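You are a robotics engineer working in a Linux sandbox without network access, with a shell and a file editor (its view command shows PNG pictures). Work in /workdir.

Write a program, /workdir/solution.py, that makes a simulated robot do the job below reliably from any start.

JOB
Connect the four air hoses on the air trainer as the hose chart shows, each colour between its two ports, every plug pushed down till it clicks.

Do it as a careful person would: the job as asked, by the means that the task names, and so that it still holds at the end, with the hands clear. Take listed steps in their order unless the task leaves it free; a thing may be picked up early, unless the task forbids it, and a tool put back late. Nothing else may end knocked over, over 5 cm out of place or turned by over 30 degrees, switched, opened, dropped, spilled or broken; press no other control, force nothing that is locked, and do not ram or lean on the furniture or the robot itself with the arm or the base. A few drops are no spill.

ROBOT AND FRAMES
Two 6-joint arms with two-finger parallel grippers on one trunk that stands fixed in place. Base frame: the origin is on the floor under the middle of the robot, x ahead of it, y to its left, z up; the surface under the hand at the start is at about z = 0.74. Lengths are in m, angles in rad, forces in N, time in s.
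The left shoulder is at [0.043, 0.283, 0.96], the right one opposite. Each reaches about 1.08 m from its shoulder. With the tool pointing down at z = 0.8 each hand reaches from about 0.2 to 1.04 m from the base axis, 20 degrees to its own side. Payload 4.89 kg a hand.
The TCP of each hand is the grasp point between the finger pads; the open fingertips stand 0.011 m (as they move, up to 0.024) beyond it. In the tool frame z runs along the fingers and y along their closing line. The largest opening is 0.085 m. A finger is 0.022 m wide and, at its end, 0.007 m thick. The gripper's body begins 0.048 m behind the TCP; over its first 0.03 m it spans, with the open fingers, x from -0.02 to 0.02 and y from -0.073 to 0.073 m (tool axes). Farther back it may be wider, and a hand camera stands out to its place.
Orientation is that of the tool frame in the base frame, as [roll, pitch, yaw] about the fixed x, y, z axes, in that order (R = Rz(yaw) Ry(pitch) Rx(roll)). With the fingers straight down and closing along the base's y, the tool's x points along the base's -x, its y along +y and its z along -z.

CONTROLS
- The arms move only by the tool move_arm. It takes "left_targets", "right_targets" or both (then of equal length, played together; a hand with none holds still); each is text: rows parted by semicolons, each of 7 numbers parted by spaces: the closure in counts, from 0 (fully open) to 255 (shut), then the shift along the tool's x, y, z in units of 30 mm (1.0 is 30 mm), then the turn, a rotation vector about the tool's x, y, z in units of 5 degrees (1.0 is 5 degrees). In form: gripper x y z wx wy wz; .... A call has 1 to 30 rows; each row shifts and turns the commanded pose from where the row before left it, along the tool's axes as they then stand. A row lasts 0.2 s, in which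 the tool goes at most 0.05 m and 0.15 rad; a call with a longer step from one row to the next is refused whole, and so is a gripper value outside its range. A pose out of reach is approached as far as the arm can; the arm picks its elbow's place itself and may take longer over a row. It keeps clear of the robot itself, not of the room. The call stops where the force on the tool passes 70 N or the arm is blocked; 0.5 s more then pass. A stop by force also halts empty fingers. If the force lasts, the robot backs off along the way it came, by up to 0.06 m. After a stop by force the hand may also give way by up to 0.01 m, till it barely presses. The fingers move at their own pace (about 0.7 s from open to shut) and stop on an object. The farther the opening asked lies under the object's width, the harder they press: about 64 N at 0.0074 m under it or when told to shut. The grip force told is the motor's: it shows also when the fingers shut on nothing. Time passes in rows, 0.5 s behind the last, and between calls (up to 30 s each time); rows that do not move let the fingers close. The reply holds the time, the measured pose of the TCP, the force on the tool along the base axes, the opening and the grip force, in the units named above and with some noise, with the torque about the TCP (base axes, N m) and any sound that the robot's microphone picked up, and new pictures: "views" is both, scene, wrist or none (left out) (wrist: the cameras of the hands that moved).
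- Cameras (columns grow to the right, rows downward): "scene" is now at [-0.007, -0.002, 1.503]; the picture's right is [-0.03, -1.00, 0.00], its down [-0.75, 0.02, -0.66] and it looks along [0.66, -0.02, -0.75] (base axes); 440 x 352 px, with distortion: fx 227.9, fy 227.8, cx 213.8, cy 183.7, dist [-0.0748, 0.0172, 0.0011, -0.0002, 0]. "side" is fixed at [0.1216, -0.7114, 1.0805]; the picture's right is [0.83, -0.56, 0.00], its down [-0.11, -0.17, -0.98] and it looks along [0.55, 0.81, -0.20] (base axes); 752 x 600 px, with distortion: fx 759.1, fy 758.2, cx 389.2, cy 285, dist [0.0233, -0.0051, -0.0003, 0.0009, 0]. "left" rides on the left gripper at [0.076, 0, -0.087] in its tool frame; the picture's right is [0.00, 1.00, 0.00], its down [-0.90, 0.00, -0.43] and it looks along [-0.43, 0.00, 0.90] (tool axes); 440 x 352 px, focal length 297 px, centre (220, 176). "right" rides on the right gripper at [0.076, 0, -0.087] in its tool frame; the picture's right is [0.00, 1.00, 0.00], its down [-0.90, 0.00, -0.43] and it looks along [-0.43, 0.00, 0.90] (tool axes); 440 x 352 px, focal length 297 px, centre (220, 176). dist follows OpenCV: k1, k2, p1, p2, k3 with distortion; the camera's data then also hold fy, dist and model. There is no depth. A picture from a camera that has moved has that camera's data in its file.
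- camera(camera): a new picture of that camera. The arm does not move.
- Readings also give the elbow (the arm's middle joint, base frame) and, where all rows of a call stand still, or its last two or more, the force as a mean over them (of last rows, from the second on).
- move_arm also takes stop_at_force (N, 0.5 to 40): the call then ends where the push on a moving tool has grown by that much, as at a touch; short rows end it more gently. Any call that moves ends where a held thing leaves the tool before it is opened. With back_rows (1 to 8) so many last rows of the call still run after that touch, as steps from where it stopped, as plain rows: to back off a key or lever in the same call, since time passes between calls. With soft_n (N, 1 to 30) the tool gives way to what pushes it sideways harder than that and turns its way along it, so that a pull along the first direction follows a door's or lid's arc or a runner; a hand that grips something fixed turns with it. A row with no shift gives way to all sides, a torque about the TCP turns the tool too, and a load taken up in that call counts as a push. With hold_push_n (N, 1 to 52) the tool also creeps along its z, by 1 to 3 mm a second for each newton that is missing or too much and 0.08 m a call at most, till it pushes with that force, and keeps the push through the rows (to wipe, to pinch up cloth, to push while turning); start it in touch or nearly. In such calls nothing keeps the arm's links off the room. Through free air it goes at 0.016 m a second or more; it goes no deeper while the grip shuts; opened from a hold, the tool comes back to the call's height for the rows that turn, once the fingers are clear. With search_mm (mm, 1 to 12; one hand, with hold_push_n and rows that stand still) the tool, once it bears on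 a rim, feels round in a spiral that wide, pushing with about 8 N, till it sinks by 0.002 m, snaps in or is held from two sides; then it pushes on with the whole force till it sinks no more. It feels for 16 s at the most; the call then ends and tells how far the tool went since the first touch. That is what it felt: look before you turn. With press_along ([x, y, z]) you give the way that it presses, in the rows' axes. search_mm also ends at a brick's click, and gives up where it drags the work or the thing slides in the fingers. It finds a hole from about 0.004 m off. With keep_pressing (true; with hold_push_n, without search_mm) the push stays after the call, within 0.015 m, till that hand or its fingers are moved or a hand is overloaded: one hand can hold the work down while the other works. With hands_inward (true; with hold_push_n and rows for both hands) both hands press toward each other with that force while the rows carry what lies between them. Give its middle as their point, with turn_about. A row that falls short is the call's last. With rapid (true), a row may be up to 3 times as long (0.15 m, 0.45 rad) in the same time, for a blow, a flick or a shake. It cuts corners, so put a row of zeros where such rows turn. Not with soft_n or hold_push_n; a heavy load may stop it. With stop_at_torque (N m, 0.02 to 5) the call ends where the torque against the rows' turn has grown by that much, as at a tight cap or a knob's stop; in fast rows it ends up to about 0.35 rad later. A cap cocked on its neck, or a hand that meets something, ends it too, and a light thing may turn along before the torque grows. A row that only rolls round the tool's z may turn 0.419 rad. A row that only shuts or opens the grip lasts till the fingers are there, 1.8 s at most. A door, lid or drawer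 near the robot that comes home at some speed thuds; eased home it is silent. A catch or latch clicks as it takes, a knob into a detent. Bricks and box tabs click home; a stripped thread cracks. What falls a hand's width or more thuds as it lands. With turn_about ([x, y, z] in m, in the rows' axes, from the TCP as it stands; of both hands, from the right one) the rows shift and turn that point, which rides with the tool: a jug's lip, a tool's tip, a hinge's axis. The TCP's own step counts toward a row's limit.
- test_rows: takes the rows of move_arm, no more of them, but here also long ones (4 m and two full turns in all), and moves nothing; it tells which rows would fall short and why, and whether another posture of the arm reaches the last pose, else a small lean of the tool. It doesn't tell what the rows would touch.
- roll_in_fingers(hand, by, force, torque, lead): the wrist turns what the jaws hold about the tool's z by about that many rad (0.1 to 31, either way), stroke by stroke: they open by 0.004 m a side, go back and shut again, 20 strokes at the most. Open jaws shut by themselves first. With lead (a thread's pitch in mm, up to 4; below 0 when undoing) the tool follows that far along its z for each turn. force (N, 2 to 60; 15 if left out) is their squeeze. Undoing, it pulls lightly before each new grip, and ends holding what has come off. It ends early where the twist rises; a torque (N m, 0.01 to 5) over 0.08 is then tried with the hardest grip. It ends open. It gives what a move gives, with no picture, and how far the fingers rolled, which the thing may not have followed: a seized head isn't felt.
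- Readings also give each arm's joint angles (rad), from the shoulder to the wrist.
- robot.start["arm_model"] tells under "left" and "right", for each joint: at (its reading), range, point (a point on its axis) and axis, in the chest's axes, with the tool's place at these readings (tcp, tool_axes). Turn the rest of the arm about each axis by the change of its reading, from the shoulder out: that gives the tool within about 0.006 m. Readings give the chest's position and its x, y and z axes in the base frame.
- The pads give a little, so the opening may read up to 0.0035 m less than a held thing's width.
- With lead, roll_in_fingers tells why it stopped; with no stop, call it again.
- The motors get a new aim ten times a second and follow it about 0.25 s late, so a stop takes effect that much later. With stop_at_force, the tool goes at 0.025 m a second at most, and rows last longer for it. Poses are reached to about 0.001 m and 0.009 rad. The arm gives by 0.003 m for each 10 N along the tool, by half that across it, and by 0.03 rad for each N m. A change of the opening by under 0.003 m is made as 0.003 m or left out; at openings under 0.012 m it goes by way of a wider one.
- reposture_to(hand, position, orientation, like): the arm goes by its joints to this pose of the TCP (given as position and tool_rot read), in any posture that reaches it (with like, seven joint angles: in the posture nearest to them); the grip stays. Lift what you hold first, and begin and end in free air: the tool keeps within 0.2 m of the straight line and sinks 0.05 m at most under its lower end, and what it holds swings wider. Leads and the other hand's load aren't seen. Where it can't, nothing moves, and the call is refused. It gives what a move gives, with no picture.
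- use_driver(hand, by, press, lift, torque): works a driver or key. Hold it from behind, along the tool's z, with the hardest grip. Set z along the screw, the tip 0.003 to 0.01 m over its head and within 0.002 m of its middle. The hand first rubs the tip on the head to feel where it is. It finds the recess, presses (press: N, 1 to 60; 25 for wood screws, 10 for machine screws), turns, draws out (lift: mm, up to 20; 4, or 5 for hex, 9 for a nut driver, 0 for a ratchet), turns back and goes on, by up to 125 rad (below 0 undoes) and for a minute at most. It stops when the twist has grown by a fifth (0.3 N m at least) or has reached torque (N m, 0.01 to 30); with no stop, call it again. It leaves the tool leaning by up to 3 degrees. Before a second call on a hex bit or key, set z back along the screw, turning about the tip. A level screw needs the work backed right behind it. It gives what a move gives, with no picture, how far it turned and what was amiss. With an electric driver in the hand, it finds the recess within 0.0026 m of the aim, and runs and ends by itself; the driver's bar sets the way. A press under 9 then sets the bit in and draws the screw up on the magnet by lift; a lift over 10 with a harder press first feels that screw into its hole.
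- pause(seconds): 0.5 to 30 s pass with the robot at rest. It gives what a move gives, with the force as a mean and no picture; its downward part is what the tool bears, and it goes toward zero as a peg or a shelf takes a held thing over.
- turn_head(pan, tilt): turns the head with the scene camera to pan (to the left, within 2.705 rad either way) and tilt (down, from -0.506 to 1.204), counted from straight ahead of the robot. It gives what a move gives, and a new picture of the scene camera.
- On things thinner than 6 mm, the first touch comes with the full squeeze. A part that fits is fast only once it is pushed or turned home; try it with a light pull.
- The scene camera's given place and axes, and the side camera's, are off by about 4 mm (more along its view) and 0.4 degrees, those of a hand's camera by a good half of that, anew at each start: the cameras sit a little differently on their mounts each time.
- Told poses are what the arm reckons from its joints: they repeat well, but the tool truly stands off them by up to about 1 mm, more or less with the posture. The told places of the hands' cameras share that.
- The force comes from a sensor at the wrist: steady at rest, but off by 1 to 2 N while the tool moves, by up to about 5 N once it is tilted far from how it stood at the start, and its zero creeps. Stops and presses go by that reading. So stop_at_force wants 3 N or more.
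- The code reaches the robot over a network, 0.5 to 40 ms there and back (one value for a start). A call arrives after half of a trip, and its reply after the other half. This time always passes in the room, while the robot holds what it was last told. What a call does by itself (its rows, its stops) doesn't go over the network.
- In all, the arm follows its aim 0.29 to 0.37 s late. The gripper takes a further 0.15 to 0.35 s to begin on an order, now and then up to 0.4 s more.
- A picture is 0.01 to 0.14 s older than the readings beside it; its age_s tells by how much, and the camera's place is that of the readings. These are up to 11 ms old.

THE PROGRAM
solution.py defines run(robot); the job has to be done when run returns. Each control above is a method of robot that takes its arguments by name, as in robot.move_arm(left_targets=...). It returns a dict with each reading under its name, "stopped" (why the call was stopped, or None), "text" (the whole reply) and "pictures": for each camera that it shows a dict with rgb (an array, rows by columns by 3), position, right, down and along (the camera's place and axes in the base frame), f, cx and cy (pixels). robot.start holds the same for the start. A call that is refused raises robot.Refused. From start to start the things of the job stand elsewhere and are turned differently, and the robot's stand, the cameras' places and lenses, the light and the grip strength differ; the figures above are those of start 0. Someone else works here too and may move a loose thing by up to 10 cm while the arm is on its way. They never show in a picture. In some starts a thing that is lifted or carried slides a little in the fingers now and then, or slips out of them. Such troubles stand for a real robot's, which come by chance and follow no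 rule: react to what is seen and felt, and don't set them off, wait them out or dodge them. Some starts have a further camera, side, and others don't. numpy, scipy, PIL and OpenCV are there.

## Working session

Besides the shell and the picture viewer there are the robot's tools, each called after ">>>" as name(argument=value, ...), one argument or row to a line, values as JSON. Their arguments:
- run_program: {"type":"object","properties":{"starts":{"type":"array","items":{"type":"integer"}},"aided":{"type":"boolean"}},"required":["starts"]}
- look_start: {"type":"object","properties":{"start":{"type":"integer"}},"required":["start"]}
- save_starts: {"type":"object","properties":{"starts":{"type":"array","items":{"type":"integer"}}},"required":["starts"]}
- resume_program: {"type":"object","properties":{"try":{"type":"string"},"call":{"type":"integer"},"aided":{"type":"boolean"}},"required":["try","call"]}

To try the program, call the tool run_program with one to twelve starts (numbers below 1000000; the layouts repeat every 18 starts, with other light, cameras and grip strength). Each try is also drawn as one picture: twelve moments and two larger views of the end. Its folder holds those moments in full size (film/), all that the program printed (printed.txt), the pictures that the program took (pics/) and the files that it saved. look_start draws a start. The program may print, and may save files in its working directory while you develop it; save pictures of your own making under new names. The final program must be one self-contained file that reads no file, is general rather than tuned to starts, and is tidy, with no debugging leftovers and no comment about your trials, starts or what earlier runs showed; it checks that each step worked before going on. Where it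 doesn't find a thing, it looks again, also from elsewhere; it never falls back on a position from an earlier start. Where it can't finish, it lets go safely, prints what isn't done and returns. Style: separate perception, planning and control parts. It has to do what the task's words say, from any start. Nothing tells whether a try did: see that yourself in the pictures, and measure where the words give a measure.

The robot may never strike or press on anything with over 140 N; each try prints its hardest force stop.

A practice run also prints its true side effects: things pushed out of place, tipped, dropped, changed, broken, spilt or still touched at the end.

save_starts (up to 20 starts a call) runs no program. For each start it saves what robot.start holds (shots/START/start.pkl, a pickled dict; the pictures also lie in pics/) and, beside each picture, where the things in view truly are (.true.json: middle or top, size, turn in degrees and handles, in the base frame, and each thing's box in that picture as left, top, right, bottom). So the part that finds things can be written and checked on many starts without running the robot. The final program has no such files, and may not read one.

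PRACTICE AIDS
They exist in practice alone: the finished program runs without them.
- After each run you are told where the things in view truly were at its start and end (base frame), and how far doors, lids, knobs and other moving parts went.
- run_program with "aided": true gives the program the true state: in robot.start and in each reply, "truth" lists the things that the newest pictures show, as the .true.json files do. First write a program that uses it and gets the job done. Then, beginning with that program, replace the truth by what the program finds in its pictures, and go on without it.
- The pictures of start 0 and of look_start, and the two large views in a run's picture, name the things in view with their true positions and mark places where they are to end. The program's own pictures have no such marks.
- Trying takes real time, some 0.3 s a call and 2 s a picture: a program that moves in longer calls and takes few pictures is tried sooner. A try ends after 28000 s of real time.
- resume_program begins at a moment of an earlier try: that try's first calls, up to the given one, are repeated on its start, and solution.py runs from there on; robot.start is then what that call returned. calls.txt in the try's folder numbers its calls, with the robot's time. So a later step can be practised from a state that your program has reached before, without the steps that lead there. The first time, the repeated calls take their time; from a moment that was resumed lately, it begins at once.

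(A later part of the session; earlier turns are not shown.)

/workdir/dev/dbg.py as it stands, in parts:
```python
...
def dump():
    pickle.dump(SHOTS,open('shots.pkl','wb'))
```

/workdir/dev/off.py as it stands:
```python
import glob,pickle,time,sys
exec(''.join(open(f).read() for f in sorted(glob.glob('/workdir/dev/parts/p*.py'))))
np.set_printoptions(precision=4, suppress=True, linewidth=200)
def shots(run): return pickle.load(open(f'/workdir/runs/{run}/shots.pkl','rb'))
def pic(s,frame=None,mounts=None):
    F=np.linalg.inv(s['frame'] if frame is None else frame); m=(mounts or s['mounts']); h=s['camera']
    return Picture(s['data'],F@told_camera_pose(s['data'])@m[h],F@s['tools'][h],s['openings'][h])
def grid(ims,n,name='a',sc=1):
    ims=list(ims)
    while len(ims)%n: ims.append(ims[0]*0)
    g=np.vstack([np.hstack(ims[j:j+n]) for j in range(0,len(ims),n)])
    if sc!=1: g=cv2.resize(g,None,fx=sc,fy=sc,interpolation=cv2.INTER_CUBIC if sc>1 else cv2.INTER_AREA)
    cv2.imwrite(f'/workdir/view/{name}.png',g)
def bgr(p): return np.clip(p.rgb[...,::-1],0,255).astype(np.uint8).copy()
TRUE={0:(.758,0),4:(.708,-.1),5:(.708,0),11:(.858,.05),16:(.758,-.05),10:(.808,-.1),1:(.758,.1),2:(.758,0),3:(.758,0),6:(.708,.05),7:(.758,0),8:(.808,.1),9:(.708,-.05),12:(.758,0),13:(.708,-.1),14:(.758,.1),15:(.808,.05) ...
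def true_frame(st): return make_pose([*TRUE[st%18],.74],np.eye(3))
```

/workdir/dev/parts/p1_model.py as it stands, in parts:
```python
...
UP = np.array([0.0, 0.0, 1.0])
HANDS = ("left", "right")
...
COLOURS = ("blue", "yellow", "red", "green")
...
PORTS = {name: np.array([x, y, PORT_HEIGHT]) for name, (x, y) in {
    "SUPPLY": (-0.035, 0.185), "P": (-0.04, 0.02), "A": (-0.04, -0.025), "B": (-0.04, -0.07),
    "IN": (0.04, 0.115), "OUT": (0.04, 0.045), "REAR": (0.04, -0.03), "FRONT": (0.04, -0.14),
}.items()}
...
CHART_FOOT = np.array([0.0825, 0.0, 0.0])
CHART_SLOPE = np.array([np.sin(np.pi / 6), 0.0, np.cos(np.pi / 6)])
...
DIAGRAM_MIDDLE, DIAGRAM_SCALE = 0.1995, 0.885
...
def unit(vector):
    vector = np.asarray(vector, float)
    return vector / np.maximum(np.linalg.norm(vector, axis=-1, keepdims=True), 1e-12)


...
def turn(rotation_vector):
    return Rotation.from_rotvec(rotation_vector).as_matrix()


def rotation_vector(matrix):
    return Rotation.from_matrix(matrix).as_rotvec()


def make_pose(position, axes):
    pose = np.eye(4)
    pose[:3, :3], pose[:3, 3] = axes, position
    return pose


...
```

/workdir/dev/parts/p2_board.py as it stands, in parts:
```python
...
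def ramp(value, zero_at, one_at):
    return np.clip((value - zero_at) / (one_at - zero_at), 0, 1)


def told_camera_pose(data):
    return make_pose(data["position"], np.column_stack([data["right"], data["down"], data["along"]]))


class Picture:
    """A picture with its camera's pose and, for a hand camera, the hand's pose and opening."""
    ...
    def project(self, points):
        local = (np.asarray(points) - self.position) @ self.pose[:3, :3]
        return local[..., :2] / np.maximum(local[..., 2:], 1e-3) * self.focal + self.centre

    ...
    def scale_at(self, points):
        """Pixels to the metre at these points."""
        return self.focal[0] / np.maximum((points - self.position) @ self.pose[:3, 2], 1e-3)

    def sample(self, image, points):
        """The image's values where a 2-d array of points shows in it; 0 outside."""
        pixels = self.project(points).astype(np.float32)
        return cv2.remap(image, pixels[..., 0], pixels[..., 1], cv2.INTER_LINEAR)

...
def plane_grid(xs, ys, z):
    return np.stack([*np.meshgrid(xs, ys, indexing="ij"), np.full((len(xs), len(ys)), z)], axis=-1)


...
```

View /workdir/view/a.png

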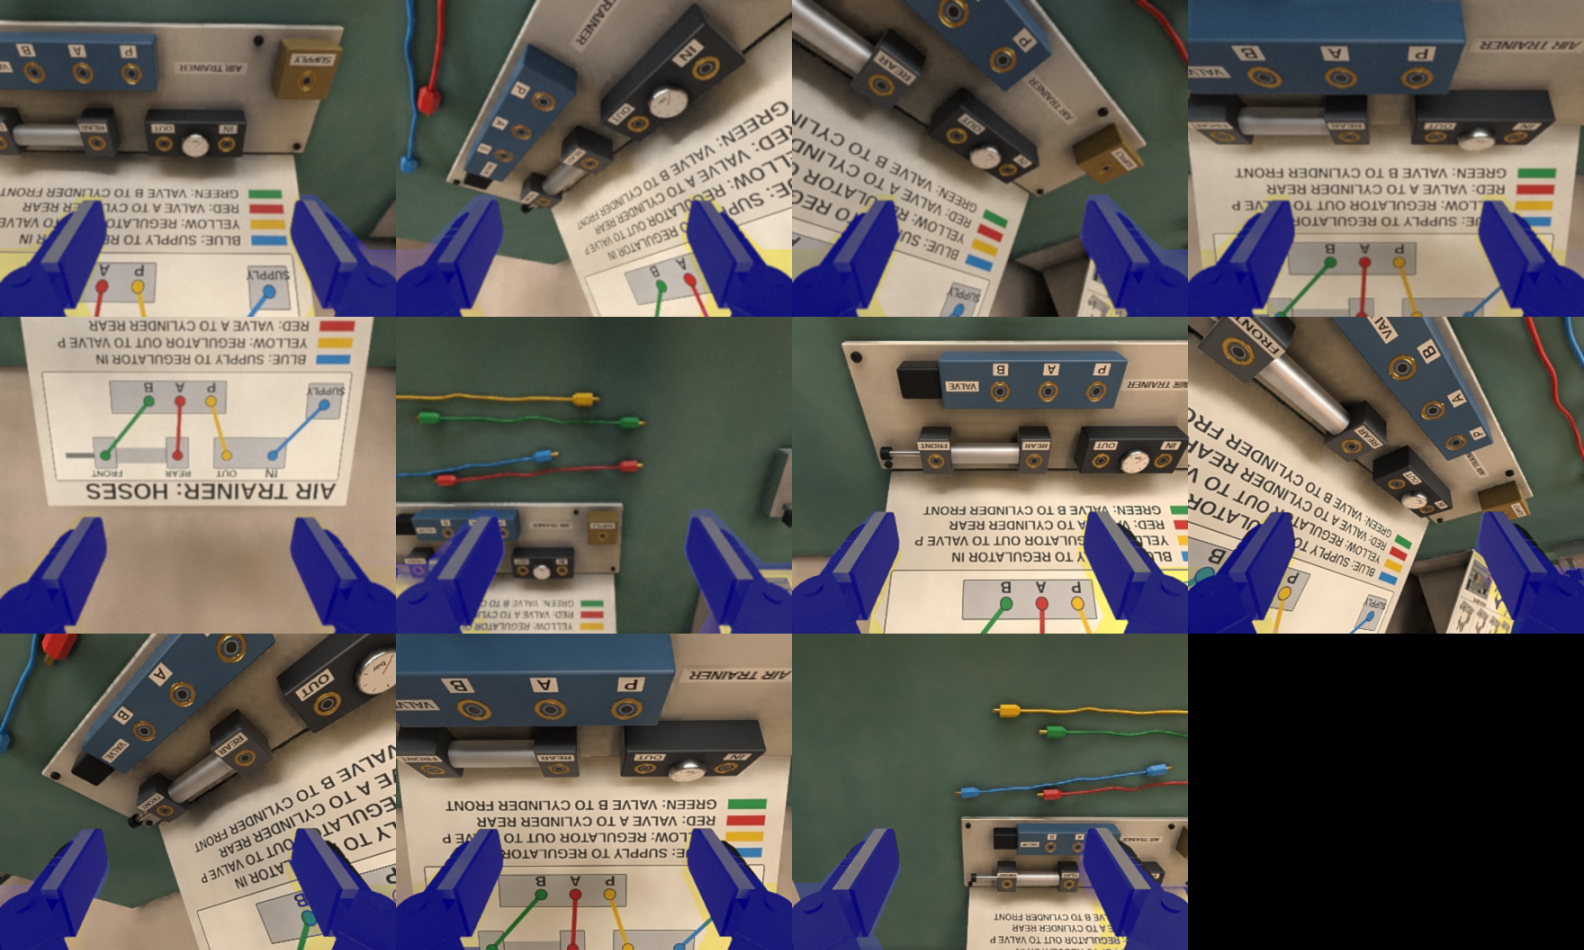

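View /workdir/view/b.png

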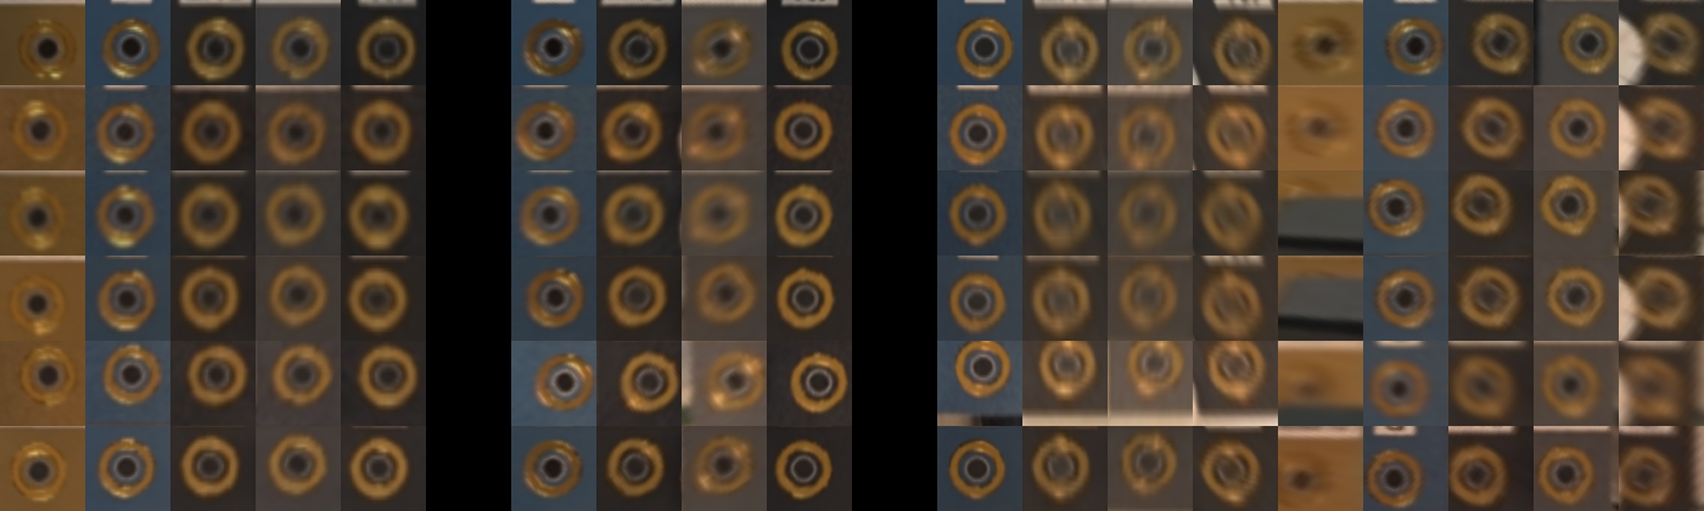

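```bash
cd /workdir/dev; cat >> parts/p2_board.py <<'E'
def find_port(picture, name, reach):
    """Where the port's brass ring shows, as a point at port height within reach of its place."""
    step, port = 0.0004, PORTS[name]
    sight = unit(port - picture.position)
    if picture.scale_at(port) * -sight[2] < 450:
        return None

    def window(half_width):
        offsets = np.arange(-round(half_width / step), round(half_width / step) + 1) * step
        return plane_grid(offsets, offsets, 0)

    radius = np.linalg.norm(window(0.0116), axis=-1)
    template = (radius > 0.0048) if name == "SUPPLY" else (radius > 0.0063) & (radius < 0.0095)
    template = cv2.GaussianBlur(template.astype(np.float32), (0, 0), 2)
    grid = window(0.0116 + reach) + port
    brass = picture.sample(picture.log[..., 0] - picture.log[..., 2], grid)
    score = cv2.matchTemplate(brass, template, cv2.TM_CCOEFF_NORMED)
    _, best, _, (column, row) = cv2.minMaxLoc(score)
    if best < 0.6 or not (0 < row < len(score) - 1 and 0 < column < len(score) - 1):
        return None
    peak = [(line[0] - line[2]) / (2 * (line[0] - 2 * line[1] + line[2]) - 1e-9)
            for line in (score[row - 1:row + 2, column], score[row, column - 1:column + 2])]
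    found = port + step * np.append(np.add((row, column), peak) - (len(score) - 1) / 2, 0)
    return found if picture.sample(picture.free, window(0.01) + found).min() > 0.5 else None


def calibrate(shots, frame):
    """Fit the trainer's pose and both cameras' mounts to the ports seen in the shots.

    A shot is (hand, camera data, tool pose in the base frame, opening). Gives the trainer's pose,
    the mounts, and for each hand how many sightings agree with them.
    """
    def unpack(values):
        trainer = frame @ make_pose(values[:3], turn(values[3] * UP))
        mounts = {hand: make_pose(part[:3], turn(part[3:]))
                  for hand, part in zip(HANDS, values[4:].reshape(2, 6))}
        return trainer, mounts

    def misses(values):
        trainer, mounts = unpack(values)
        from_base = np.linalg.inv(trainer)
        errors = []
        for (hand, data, _, _), (picture, ports, pixels) in zip(shots, sightings):
            picture.pose = from_base @ told_camera_pose(data) @ mounts[hand]
            errors.append(picture.project(ports) - pixels)
        return errors

    def residuals(values):
        mount_spread = np.tile([0.002, 0.002, 0.004, 0.005, 0.005, 0.005], 2)
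        return np.concatenate([2 * np.vstack(misses(values)).ravel(), values[4:] / mount_spread])

    values = np.zeros(16)
    for reach in (0.02, 0.008, 0.004):
        trainer, mounts = unpack(values)
        from_base = np.linalg.inv(trainer)
        sightings = []
        for hand, data, tool, opening in shots:
            picture = Picture(data, from_base @ told_camera_pose(data) @ mounts[hand],
                              from_base @ tool, opening)
            found = {name: find_port(picture, name, reach) for name in PORTS}
            names = [name for name in PORTS if found[name] is not None]
            sightings.append((picture, np.reshape([PORTS[name] for name in names], (-1, 3)),
                              picture.project(np.reshape([found[name] for name in names], (-1, 3)))))
        values = least_squares(residuals, values, loss="soft_l1", f_scale=1.5, x_scale=0.003).x
    agreeing = dict.fromkeys(HANDS, 0)
    for (hand, *_), errors in zip(shots, misses(values)):
        agreeing[hand] += int((np.linalg.norm(errors, axis=1) < 2).sum())
    return *unpack(values), agreeing


def read_chart(picture):
    """For each colour, the two ports whose dots have it on the chart; None if it isn't clear."""
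    offsets = np.arange(-0.008, 0.0081, 0.001)
    patch = np.multiply.outer(offsets, CHART_SLOPE)[:, None] + np.multiply.outer(offsets, [0, 1, 0])
    wiring = {colour: [] for colour in COLOURS}
    for name, (x, y, _) in PORTS.items():
        dot = CHART_FOOT + (DIAGRAM_MIDDLE + DIAGRAM_SCALE * x) * CHART_SLOPE + [0, DIAGRAM_SCALE * y, 0]
        shares = {colour: picture.sample(colour_share(picture.log, colour), dot + patch).mean()
                  for colour in COLOURS}
        runner_up, colour = sorted(shares, key=shares.get)[-2:]
        if shares[colour] < max(0.1, 3 * shares[runner_up]):
            return None
        wiring[colour].append(name)
    return wiring if all(len(ports) == 2 for ports in wiring.values()) else None


E
cat > parts/p3_plug.py <<'E'
# ---- hoses and plugs ----

def colour_share(log, colour):
    """How surely each pixel has this hose colour, 0 to 1, from the ratios of its channels."""
    red, blue = log[..., 0] - log[..., 1], log[..., 2] - log[..., 1]
    if colour == "red":
        share = ramp(red, 0.35, 0.65) * ramp(red + blue, 0.05, 0.35)
    elif colour == "yellow":
        share = ramp(-blue, 0.7, 1.1) * ramp(red, -0.1, 0.05) * ramp(red, 0.7, 0.55)
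    elif colour == "green":
        share = ramp(-red - blue, 0.6, 1.0) * ramp(-red, 0.15, 0.35) * ramp(-blue, 0.15, 0.3)
    else:
        share = ramp(blue - red, 0.35, 0.75) * ramp(blue, 0.05, 0.2)
    return (share * ramp(log.max(axis=-1), 3.2, 3.5)).astype(np.float32)


E
cat > t7.py <<'E'
from off import *
res={n:[] for n in PORTS}
for st in (0,4,5,11,16,10):
    S=shots(f'006_start{st}'); C=[S[k] for k in (0,1,2,3,6,7,8,9)]; t0=time.time()
    T,M,n=calibrate([(s['camera'],s['data'],s['tools'][s['camera']],s['openings'][s['camera']]) for s in C],S[0]['frame'])
    print(st,((T-true_frame(st))[:3,3]*1000).round(1),np.degrees(T[1,0]).round(2),n,[(np.round(M[h][:3,3]*1000,1),np.degrees(rotation_vector(M[h][:3,:3])).round(2)) for h in HANDS],round(time.time()-t0,1))
    E=[]
    for s in C:
        p=pic(s,T,M); e=[]
        for nme in PORTS:
            f=find_port(p,nme,0.004)
            if f is not None: res[nme].append(f-PORTS[nme]); e.append(f-PORTS[nme])
        E.append((np.mean(e,0)[:2]*1000).round(1))
    print('   ',*E)
    print('   ',read_chart(pic(S[4],T,M)))
    pickle.dump((T,M),open(f'cal{st}.pkl','wb'))
for n,r in res.items(): print(n,len(r),np.mean(r,0)[:2]*1000,np.std(r,0)[:2]*1000)
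E
python3 t7.py
```

```text
0 [ 0.   0.6 -0.4] -0.36 {'left': 24, 'right': 25} [(array([-0.8, -1.2,  0.2]), array([ 0.05, -0.03,  0.13])), (array([-0.3, -1.1, -5.8]), array([ 0.13, -0.29,  0.27]))] 0.4
    [ 0.1 -0.2] [0.2 0.3] [ 0.2 -0.1] [-0.   0.1] [ 0.  -0.1] [-0.1  0.2] [-0.3 -0.2] [-0.   0.2]
    {'blue': ['SUPPLY', 'IN'], 'yellow': ['P', 'OUT'], 'red': ['A', 'REAR'], 'green': ['B', 'FRONT']}
4 [ 0.1 -0.3 -0.1] 0.21 {'left': 25, 'right': 25} [(array([ 0.3, -1. , -0.5]), array([ 0.05, -0.  ,  0.04])), (array([-1.3,  0.4, -1. ]), array([ 0.07,  0.15, -0.  ]))] 0.4
    [0. 0.] [ 0.4 -0.5] [-0.6 -0.2] [-0.2 -0.2] [0. 0.] [0.5 0.3] [-0.2  0.3] [-0.1  0. ]
    {'blue': ['SUPPLY', 'IN'], 'yellow': ['P', 'OUT'], 'red': ['A', 'REAR'], 'green': ['B', 'FRONT']}
5 [ 0.2 -0.7 -0.5] -0.15 {'left': 25, 'right': 25} [(array([-0.6,  0.4, -0.8]), array([ 0.21,  0.22, -0.08])), (array([-0.6,  1.7,  0. ]), array([-0.04, -0.13,  0.27]))] 0.4
    [-0.1 -0.2] [ 0.4 -0.3] [-0.1 -0.1] [-0.2  0.1] [ 0.  -0.1] [0.1 0.1] [-0.2  0.1] [0.  0.1]
    {'blue': ['SUPPLY', 'IN'], 'yellow': ['P', 'OUT'], 'red': ['A', 'REAR'], 'green': ['B', 'FRONT']}
11 [-0.  -0.  -1.1] -0.45 {'left': 24, 'right': 23} [(array([ 0.9, -1.3, -2. ]), array([-0.22, -0.03, -0.12])), (array([ 1.3, -0.3, -1.3]), array([ 0.03, -0.26,  0.15]))] 0.4
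    [ 0.  -0.3] [-0.1  0.7] [0.2 0.2] [0.5 0.1] [-0.  -0.1] [-0.3  0.3] [ 0.1 -0.1] [-0.3 -0.2]
    {'blue': ['SUPPLY', 'IN'], 'yellow': ['P', 'OUT'], 'red': ['A', 'REAR'], 'green': ['B', 'FRONT']}
16 [ 0.2 -0.4 -0.9] -0.05 {'left': 25, 'right': 25} [(array([-1.2,  2.2,  3.6]), array([ 0.11, -0.13, -0.11])), (array([ 1.1,  0. , -1.9]), array([-0.05,  0.09, -0.16]))] 0.4
    [ 0.1 -0.1] [ 0.2 -0.3] [-0.3  0.1] [-0.4 -0. ] [0.  0.1] [0.3 0. ] [-0.3  0.3] [0.2 0. ]
    {'blue': ['SUPPLY', 'IN'], 'yellow': ['P', 'OUT'], 'red': ['A', 'REAR'], 'green': ['B', 'FRONT']}
10 [ 0.4 -0.8 -0.4] 0.21 {'left': 25, 'right': 24} [(array([-0.1,  0.6, -1.2]), array([ 0.07,  0.19, -0.55])), (array([ 1.8, -0.1, -2.8]), array([-0.22,  0.17, -0.36]))] 0.4
    [ 0.1 -0. ] [-0.2 -0.4] [-0.5  0.4] [-0.5 -0. ] [0.1 0.2] [ 0.5 -0.7] [0.  0.2] [ 0.3 -0.1]
    {'blue': ['SUPPLY', 'IN'], 'yellow': ['P', 'OUT'], 'red': ['A', 'REAR'], 'green': ['B', 'FRONT']}
SUPPLY 12 [-0.0434  0.0547] [0.265  0.3671]
P 42 [ 0.0628 -0.0217] [0.2321 0.2781]
A 43 [ 0.032  -0.0164] [0.1862 0.2691]
B 42 [-0.0067  0.0246] [0.1717 0.2855]
IN 34 [-0.0413 -0.0896] [0.3699 0.3029]
OUT 48 [-0.0215  0.0129] [0.3911 0.2462]
REAR 48 [-0.0506  0.0225] [0.2985 0.2271]
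FRONT 26 [-0.0852  0.0187] [0.2921 0.2256]
```

```bash
cd /workdir/dev && wc -l parts/*.py *.py && cat parts/p1_model.py parts/p2_board.py parts/p3_plug.py
```

```text
  205 parts/p1_model.py
  211 parts/p2_board.py
   16 parts/p3_plug.py
  180 parts/p5_arm.py
  123 parts/p7_rig.py
   64 base.py
   24 dbg.py
   26 e1.py
   38 e2.py
   37 e3.py
   26 e4.py
   18 e5.py
    9 m.py
   16 off.py
   29 t1.py
    7 t2.py
   25 t3.py
   16 t4.py
   18 t5.py
   13 t6.py
   17 t7.py
   19 util.py
 1137 total
"""Connect the four air hoses of the air trainer as its hose chart shows.

Each plug is picked up with the hand leaning along it, tipped upright, measured in the fingers
with both hand cameras and pushed into its port till it clicks.

Unless said otherwise, places are in the trainer's frame: the origin is on the table under the
middle of its plate, x points to the chart, y to the left and z up. Lengths are in m.
"""
import itertools
from dataclasses import dataclass

import cv2
import numpy as np
from scipy.optimize import least_squares
from scipy.spatial import cKDTree
from scipy.spatial.transform import Rotation

# ======================================================================================
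# Geometry, and the shapes of the things and of the hand
# ======================================================================================

UP = np.array([0.0, 0.0, 1.0])
HANDS = ("left", "right")
SIDE = {"left": 1, "right": -1}
OTHER = {"left": "right", "right": "left"}
COLOURS = ("blue", "yellow", "red", "green")

ROUGH_TABLE_HEIGHT = 0.74
PLATE_TOP = 0.008
PORT_HEIGHT = 0.040
PORTS = {name: np.array([x, y, PORT_HEIGHT]) for name, (x, y) in {
    "SUPPLY": (-0.035, 0.185), "P": (-0.04, 0.02), "A": (-0.04, -0.025), "B": (-0.04, -0.07),
    "IN": (0.04, 0.115), "OUT": (0.04, 0.045), "REAR": (0.04, -0.03), "FRONT": (0.04, -0.14),
}.items()}

# Boxes as (lowest corner, highest corner).
TRAINER = {
    "plate": ((-0.073, -0.22, 0), (0.075, 0.22, PLATE_TOP)),
    "valve": ((-0.067, -0.125, 0), (-0.022, 0.043, PORT_HEIGHT)),
    "solenoid": ((-0.06, -0.166, 0), (-0.03, -0.125, 0.037)),
    "supply": ((-0.064, 0.161, 0), (-0.017, 0.209, PORT_HEIGHT)),
    "regulator": ((0.013, 0.025, 0), (0.058, 0.135, PORT_HEIGHT)),
    "gauge": ((0.025, 0.065, 0), (0.055, 0.095, 0.05)),
    "rear cap": ((0.013, -0.047, 0), (0.058, -0.013, PORT_HEIGHT)),
    "front cap": ((0.013, -0.157, 0), (0.058, -0.123, PORT_HEIGHT)),
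    "barrel": ((0.026, -0.123, 0), (0.054, -0.047, 0.038)),
    "rod": ((0.032, -0.212, 0), (0.048, -0.157, 0.032)),
}
# The wall behind the table and the next work place on it, which the arms keep out of.
KEEP_OUT = (
    ((0.30, -2.0, 0), (2.0, 2.0, 2.0)),
    ((-0.24, 0.44, 0), (0.30, 2.0, 0.13)),
    ((-0.30, 0.56, 0), (0.30, 2.0, 0.35)),
    ((0.07, 0.39, 0), (0.30, 2.0, 0.28)),
)
WORK_AREA = ((-0.55, -0.47), (0.10, 0.44))

# The chart leans back behind the trainer; its diagram is a plan of the trainer to scale.
CHART_FOOT = np.array([0.0825, 0.0, 0.0])
CHART_SLOPE = np.array([np.sin(np.pi / 6), 0.0, np.cos(np.pi / 6)])
CHART_NORMAL = np.array([-CHART_SLOPE[2], 0.0, CHART_SLOPE[0]])
CHART_HALF_WIDTH, CHART_HEIGHT = 0.21, 0.265
DIAGRAM_MIDDLE, DIAGRAM_SCALE = 0.1995, 0.885

STEM_LENGTH, STEM_RADIUS = 0.011, 0.003
HEX_LENGTH, BODY_LENGTH = 0.022, 0.028
PLUG_RADIUS, PLUG_HALF_FLATS, NECK_RADIUS = 0.00866, 0.0075, 0.0045
HOSE_LENGTH, HOSE_RADIUS = 0.27, 0.002

FULL_OPENING = 0.085
FINGER_HALF_WIDTH, FINGER_THICKNESS, PAD_LENGTH = 0.011, 0.007, 0.0375
CAMERA_PLACE = np.array([0.076, 0.0, -0.087])
CAMERA_LOOK = np.array([-0.43, 0.0, 0.903])


def unit(vector):
    vector = np.asarray(vector, float)
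    return vector / np.maximum(np.linalg.norm(vector, axis=-1, keepdims=True), 1e-12)


def level(angle):
    """The horizontal unit vector at this angle from x."""
    return np.array([np.cos(angle), np.sin(angle), 0.0])


def wrap(angle):
    return (angle + np.pi) % (2 * np.pi) - np.pi


def turn(rotation_vector):
    return Rotation.from_rotvec(rotation_vector).as_matrix()


def rotation_vector(matrix):
    return Rotation.from_matrix(matrix).as_rotvec()


def make_pose(position, axes):
    pose = np.eye(4)
    pose[:3, :3], pose[:3, 3] = axes, position
    return pose


def axes_from(z_axis, rough_x):
    z_axis = unit(z_axis)
    y_axis = unit(np.cross(z_axis, rough_x))
    return np.column_stack([np.cross(y_axis, z_axis), y_axis, z_axis])


def apply(pose, points):
    return np.asarray(points) @ pose[:3, :3].T + pose[:3, 3]


def shifted(pose, shift):
    return make_pose(pose[:3, 3] + shift, pose[:3, :3])


def box_corners(low, high):
    return np.array(list(itertools.product(*zip(low, high))))


def box_distance(points, boxes):
    """Signed distance from each point to the nearest of the boxes."""
    nearest = np.full(points.shape[:-1], np.inf)
    for low, high in boxes:
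        excess = np.maximum(np.subtract(low, points), np.subtract(points, high))
        outside = np.linalg.norm(np.maximum(excess, 0), axis=-1)
        nearest = np.minimum(nearest, outside + np.minimum(excess.max(axis=-1), 0))
    return nearest


def chart_distance(points):
    excess = np.stack([(points - CHART_FOOT) @ CHART_NORMAL,
                       np.abs(points[..., 1]) - CHART_HALF_WIDTH,
                       points[..., 2] - CHART_HEIGHT], axis=-1)
    return excess.max(axis=-1)


def support_height(points):
    """Height of the table or the trainer under each point."""
    height = np.zeros(points.shape[:-1])
    for low, high in TRAINER.values():
        over = ((points[..., :2] >= low[:2]) & (points[..., :2] <= high[:2])).all(axis=-1)
        height = np.where(over, np.maximum(height, high[2]), height)
    return height


def fingertip_reach(opening):
    """How far the fingertips stand beyond the TCP; they swing on a link as they close."""
    return np.sqrt(0.05715 ** 2 - (opening / 2 - 0.0049) ** 2) - 0.0328


def finger_solids(opening):
    """Corner points, in the tool frame, of convex solids that make up both fingers."""
    tip, inner = fingertip_reach(opening), opening / 2
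    pad = [(inner, tip), (inner + FINGER_THICKNESS, tip),
           (inner, tip - PAD_LENGTH), (inner + 0.013, tip - PAD_LENGTH)]
    links = [(inner, tip - PAD_LENGTH), (inner + 0.022, tip - PAD_LENGTH),
             (inner + 0.042, tip - 0.066), (0.075, -0.07), (0.004, -0.07)]
    return [np.array([(x, side * y, z) for y, z in outline for x in (-half_width, half_width)])
            for side in (-1, 1)
            for outline, half_width in ((pad, FINGER_HALF_WIDTH), (links, 0.017))]


@dataclass
class Plug:
    """A plug, by the middle of the face that its stem stands on and the way the stem points."""
    colour: str
    shoulder: np.ndarray
    axis: np.ndarray
    corner: np.ndarray = None   # from the axis to one edge of the hexagon
    match: float = 0.0          # how well its outline fits the pictures, 0 to 1

    def __post_init__(self):
        rough = np.cross(self.axis, UP + [0.01, 0.02, 0]) if self.corner is None else self.corner
        self.corner = axes_from(self.axis, rough)[:, 0]

    def along(self, distance):
        """The point(s) on the axis this far ahead of the shoulder."""
        return self.shoulder + np.multiply.outer(distance, self.axis)

    @property
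    def middle(self):
        return self.along(-BODY_LENGTH / 2)

    def rings(self, *sections):
        """The corners of hexagons around the axis, each given as (distance ahead, radius)."""
        angles = np.arange(6) * np.pi / 3
        spokes = (np.outer(np.cos(angles), self.corner)
                  + np.outer(np.sin(angles), np.cross(self.axis, self.corner)))
        return np.vstack([self.along(distance) + radius * spokes for distance, radius in sections])

    def body(self):
        return self.rings((0, PLUG_RADIUS), (-HEX_LENGTH, PLUG_RADIUS), (-BODY_LENGTH, NECK_RADIUS))

    def moved(self, pose):
        axes = pose[:3, :3]
        return Plug(self.colour, apply(pose, self.shoulder), axes @ self.axis, axes @ self.corner,
                    self.match)


class Setback(Exception):
    """A step did not work; the job goes on from a new look."""


# ======================================================================================
# Perception
# ======================================================================================

def ramp(value, zero_at, one_at):
    return np.clip((value - zero_at) / (one_at - zero_at), 0, 1)


def told_camera_pose(data):
    return make_pose(data["position"], np.column_stack([data["right"], data["down"], data["along"]]))


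class Picture:
    """A picture with its camera's pose and, for a hand camera, the hand's pose and opening."""

    def __init__(self, data, pose, tool=None, opening=None):
        self.pose, self.tool, self.opening = pose, tool, opening
        self.focal = np.array([data["f"], data.get("fy", data["f"])])
        self.centre = np.array([data["cx"], data["cy"]]) - 0.5
        rgb = np.ascontiguousarray(data["rgb"])
        if data.get("dist") is not None:
            lens = np.array([[self.focal[0], 0, self.centre[0]],
                             [0, self.focal[1], self.centre[1]], [0, 0, 1]])
            rgb = cv2.undistort(rgb, lens, np.asarray(data["dist"], float))
        self.rgb = cv2.GaussianBlur(rgb.astype(np.float32), (0, 0), 0.6)
        self.log = np.log(self.rgb + 6)
        self.free = np.ones(rgb.shape[:2], np.float32)
        if tool is not None:
            self.hide([apply(tool, solid) for solid in finger_solids(opening)], 3)
        self.masks = {}

    @property
    def position(self):
        return self.pose[:3, 3]

    def project(self, points):
        local = (np.asarray(points) - self.position) @ self.pose[:3, :3]
        return local[..., :2] / np.maximum(local[..., 2:], 1e-3) * self.focal + self.centre

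    def rays(self, pixels):
        flat = (np.asarray(pixels, float) - self.centre) / self.focal
        return unit(np.concatenate([flat, np.ones_like(flat[..., :1])], axis=-1) @ self.pose[:3, :3].T)

    def scale_at(self, points):
        """Pixels to the metre at these points."""
        return self.focal[0] / np.maximum((points - self.position) @ self.pose[:3, 2], 1e-3)

    def sample(self, image, points):
        """The image's values where a 2-d array of points shows in it; 0 outside."""
        pixels = self.project(points).astype(np.float32)
        return cv2.remap(image, pixels[..., 0], pixels[..., 1], cv2.INTER_LINEAR)

    def shows(self, point):
        return self.sample(self.free, np.reshape(point, (1, 1, 3)))[0, 0] > 0.5

    def cover(self, solids, margin=0):
        """Mask of the pixels that these convex solids cover."""
        mask = np.zeros(self.free.shape, np.uint8)
        for corners in solids:
            pixels = np.round(np.clip(self.project(corners), -4000, 4000)).astype(np.int32)
            cv2.fillConvexPoly(mask, cv2.convexHull(pixels), 1)
        size = 2 * margin + 1
        return cv2.dilate(mask, cv2.getStructuringElement(cv2.MORPH_ELLIPSE, (size, size))) > 0

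    def hide(self, solids, margin):
        self.free[self.cover(solids, margin)] = 0


# ---- the trainer and its chart ----

def plane_grid(xs, ys, z):
    return np.stack([*np.meshgrid(xs, ys, indexing="ij"), np.full((len(xs), len(ys)), z)], axis=-1)


def trainer_features(log):
    """Brightness, blueness and greenness, weighted to count about alike."""
    red, green, blue = np.moveaxis(log, -1, 0)
    return np.dstack([0.5 * green, blue - red, 3 * (green - (red + blue) / 2)]).astype(np.float32)


def trainer_template(picture, middle, yaw, step):
    """How the trainer would look at this place, on the plane of its ports."""
    paints = {"plate": (170, 150, 130), "valve": (60, 85, 110), "supply": (135, 105, 55),
              "barrel": (170, 165, 165), "gauge": (190, 170, 160), "rod": (130, 115, 100)}
    half = np.round(np.array([0.14, 0.26]) / step).astype(int)
    canvas = np.full((*(2 * half + 1), 3), (78, 95, 78), np.float32)
    axes = turn(yaw * UP)
    camera = picture.position - middle
    chart = CHART_FOOT + [(s * CHART_SLOPE[0], y, s * CHART_SLOPE[2])
                          for s in (0, 0.3) for y in (-CHART_HALF_WIDTH, CHART_HALF_WIDTH)]
    solids = [(chart, (205, 190, 175))]
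    solids += [(box_corners(*box), paints.get(name, (55, 52, 52))) for name, box in TRAINER.items()]
    for corners, paint in solids:
        corners = (corners - PORT_HEIGHT * UP) @ axes.T
        flat = camera + (corners - camera) * (camera[2] / (camera[2] - corners[:, 2:]))
        pixels = np.round(flat[:, :2] / step + half).astype(np.int32)[:, ::-1]
        cv2.fillConvexPoly(canvas, cv2.convexHull(np.ascontiguousarray(pixels)), paint)
    return trainer_features(np.log(cv2.GaussianBlur(canvas, (0, 0), 0.8))), half


def find_trainer(picture, around, reach, height):
    """The trainer's rough pose in the picture's frame, and how well it matches (up to 1).

    It is sought within reach of the point around, on a table of the given height.
    """
    step, top = 0.004, height + PORT_HEIGHT
    xs = around[0] + np.arange(-reach - 0.14, reach + 0.14, step)
    ys = around[1] + np.arange(-reach - 0.26, reach + 0.26, step)
    grid = plane_grid(xs, ys, top)
    plan = trainer_features(picture.sample(picture.log, grid))
    seen = picture.sample(picture.free, grid) > 0.99
    if not seen.any():
        return None, 0.0
    plan[~seen] = np.median(plan[seen], axis=0)
    best_pose, best_match = None, 0.0
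    for yaw in np.radians(np.arange(-40, 41, 2)):
        template, half = trainer_template(picture, np.array([*around[:2], top]), yaw, step)
        _, match, _, (column, row) = cv2.minMaxLoc(
            cv2.matchTemplate(plan, template, cv2.TM_CCOEFF_NORMED))
        if match > best_match:
            place = [xs[row + half[0]], ys[column + half[1]], height]
            best_pose, best_match = make_pose(place, turn(yaw * UP)), match
    return best_pose, best_match


def find_port(picture, name, reach):
    """Where the port's brass ring shows, as a point at port height within reach of its place."""
    step, port = 0.0004, PORTS[name]
    sight = unit(port - picture.position)
    if picture.scale_at(port) * -sight[2] < 450:
        return None

    def window(half_width):
        offsets = np.arange(-round(half_width / step), round(half_width / step) + 1) * step
        return plane_grid(offsets, offsets, 0)

    radius = np.linalg.norm(window(0.0116), axis=-1)
    template = (radius > 0.0048) if name == "SUPPLY" else (radius > 0.0063) & (radius < 0.0095)
    template = cv2.GaussianBlur(template.astype(np.float32), (0, 0), 2)
    grid = window(0.0116 + reach) + port
    brass = picture.sample(picture.log[..., 0] - picture.log[..., 2], grid)
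    score = cv2.matchTemplate(brass, template, cv2.TM_CCOEFF_NORMED)
    _, best, _, (column, row) = cv2.minMaxLoc(score)
    if best < 0.6 or not (0 < row < len(score) - 1 and 0 < column < len(score) - 1):
        return None
    peak = [(line[0] - line[2]) / (2 * (line[0] - 2 * line[1] + line[2]) - 1e-9)
            for line in (score[row - 1:row + 2, column], score[row, column - 1:column + 2])]
    found = port + step * np.append(np.add((row, column), peak) - (len(score) - 1) / 2, 0)
    return found if picture.sample(picture.free, window(0.01) + found).min() > 0.5 else None


def calibrate(shots, frame):
    """Fit the trainer's pose and both cameras' mounts to the ports seen in the shots.

    A shot is (hand, camera data, tool pose in the base frame, opening). Gives the trainer's pose,
    the mounts, and for each hand how many sightings agree with them.
    """
    def unpack(values):
        trainer = frame @ make_pose(values[:3], turn(values[3] * UP))
        mounts = {hand: make_pose(part[:3], turn(part[3:]))
                  for hand, part in zip(HANDS, values[4:].reshape(2, 6))}
        return trainer, mounts

    def misses(values):
        trainer, mounts = unpack(values)
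        from_base = np.linalg.inv(trainer)
        errors = []
        for (hand, data, _, _), (picture, ports, pixels) in zip(shots, sightings):
            picture.pose = from_base @ told_camera_pose(data) @ mounts[hand]
            errors.append(picture.project(ports) - pixels)
        return errors

    def residuals(values):
        mount_spread = np.tile([0.002, 0.002, 0.004, 0.005, 0.005, 0.005], 2)
        return np.concatenate([2 * np.vstack(misses(values)).ravel(), values[4:] / mount_spread])

    values = np.zeros(16)
    for reach in (0.02, 0.008, 0.004):
        trainer, mounts = unpack(values)
        from_base = np.linalg.inv(trainer)
        sightings = []
        for hand, data, tool, opening in shots:
            picture = Picture(data, from_base @ told_camera_pose(data) @ mounts[hand],
                              from_base @ tool, opening)
            found = {name: find_port(picture, name, reach) for name in PORTS}
            names = [name for name in PORTS if found[name] is not None]
            sightings.append((picture, np.reshape([PORTS[name] for name in names], (-1, 3)),
                              picture.project(np.reshape([found[name] for name in names], (-1, 3)))))
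        values = least_squares(residuals, values, loss="soft_l1", f_scale=1.5, x_scale=0.003).x
    agreeing = dict.fromkeys(HANDS, 0)
    for (hand, *_), errors in zip(shots, misses(values)):
        agreeing[hand] += int((np.linalg.norm(errors, axis=1) < 2).sum())
    return *unpack(values), agreeing


def read_chart(picture):
    """For each colour, the two ports whose dots have it on the chart; None if it isn't clear."""
    offsets = np.arange(-0.008, 0.0081, 0.001)
    patch = np.multiply.outer(offsets, CHART_SLOPE)[:, None] + np.multiply.outer(offsets, [0, 1, 0])
    wiring = {colour: [] for colour in COLOURS}
    for name, (x, y, _) in PORTS.items():
        dot = CHART_FOOT + (DIAGRAM_MIDDLE + DIAGRAM_SCALE * x) * CHART_SLOPE + [0, DIAGRAM_SCALE * y, 0]
        shares = {colour: picture.sample(colour_share(picture.log, colour), dot + patch).mean()
                  for colour in COLOURS}
        runner_up, colour = sorted(shares, key=shares.get)[-2:]
        if shares[colour] < max(0.1, 3 * shares[runner_up]):
            return None
        wiring[colour].append(name)
    return wiring if all(len(ports) == 2 for ports in wiring.values()) else None


# ---- hoses and plugs ----

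def colour_share(log, colour):
    """How surely each pixel has this hose colour, 0 to 1, from the ratios of its channels."""
    red, blue = log[..., 0] - log[..., 1], log[..., 2] - log[..., 1]
    if colour == "red":
        share = ramp(red, 0.35, 0.65) * ramp(red + blue, 0.05, 0.35)
    elif colour == "yellow":
        share = ramp(-blue, 0.7, 1.1) * ramp(red, -0.1, 0.05) * ramp(red, 0.7, 0.55)
    elif colour == "green":
        share = ramp(-red - blue, 0.6, 1.0) * ramp(-red, 0.15, 0.35) * ramp(-blue, 0.15, 0.3)
    else:
        share = ramp(blue - red, 0.35, 0.75) * ramp(blue, 0.05, 0.2)
    return (share * ramp(log.max(axis=-1), 3.2, 3.5)).astype(np.float32)
```

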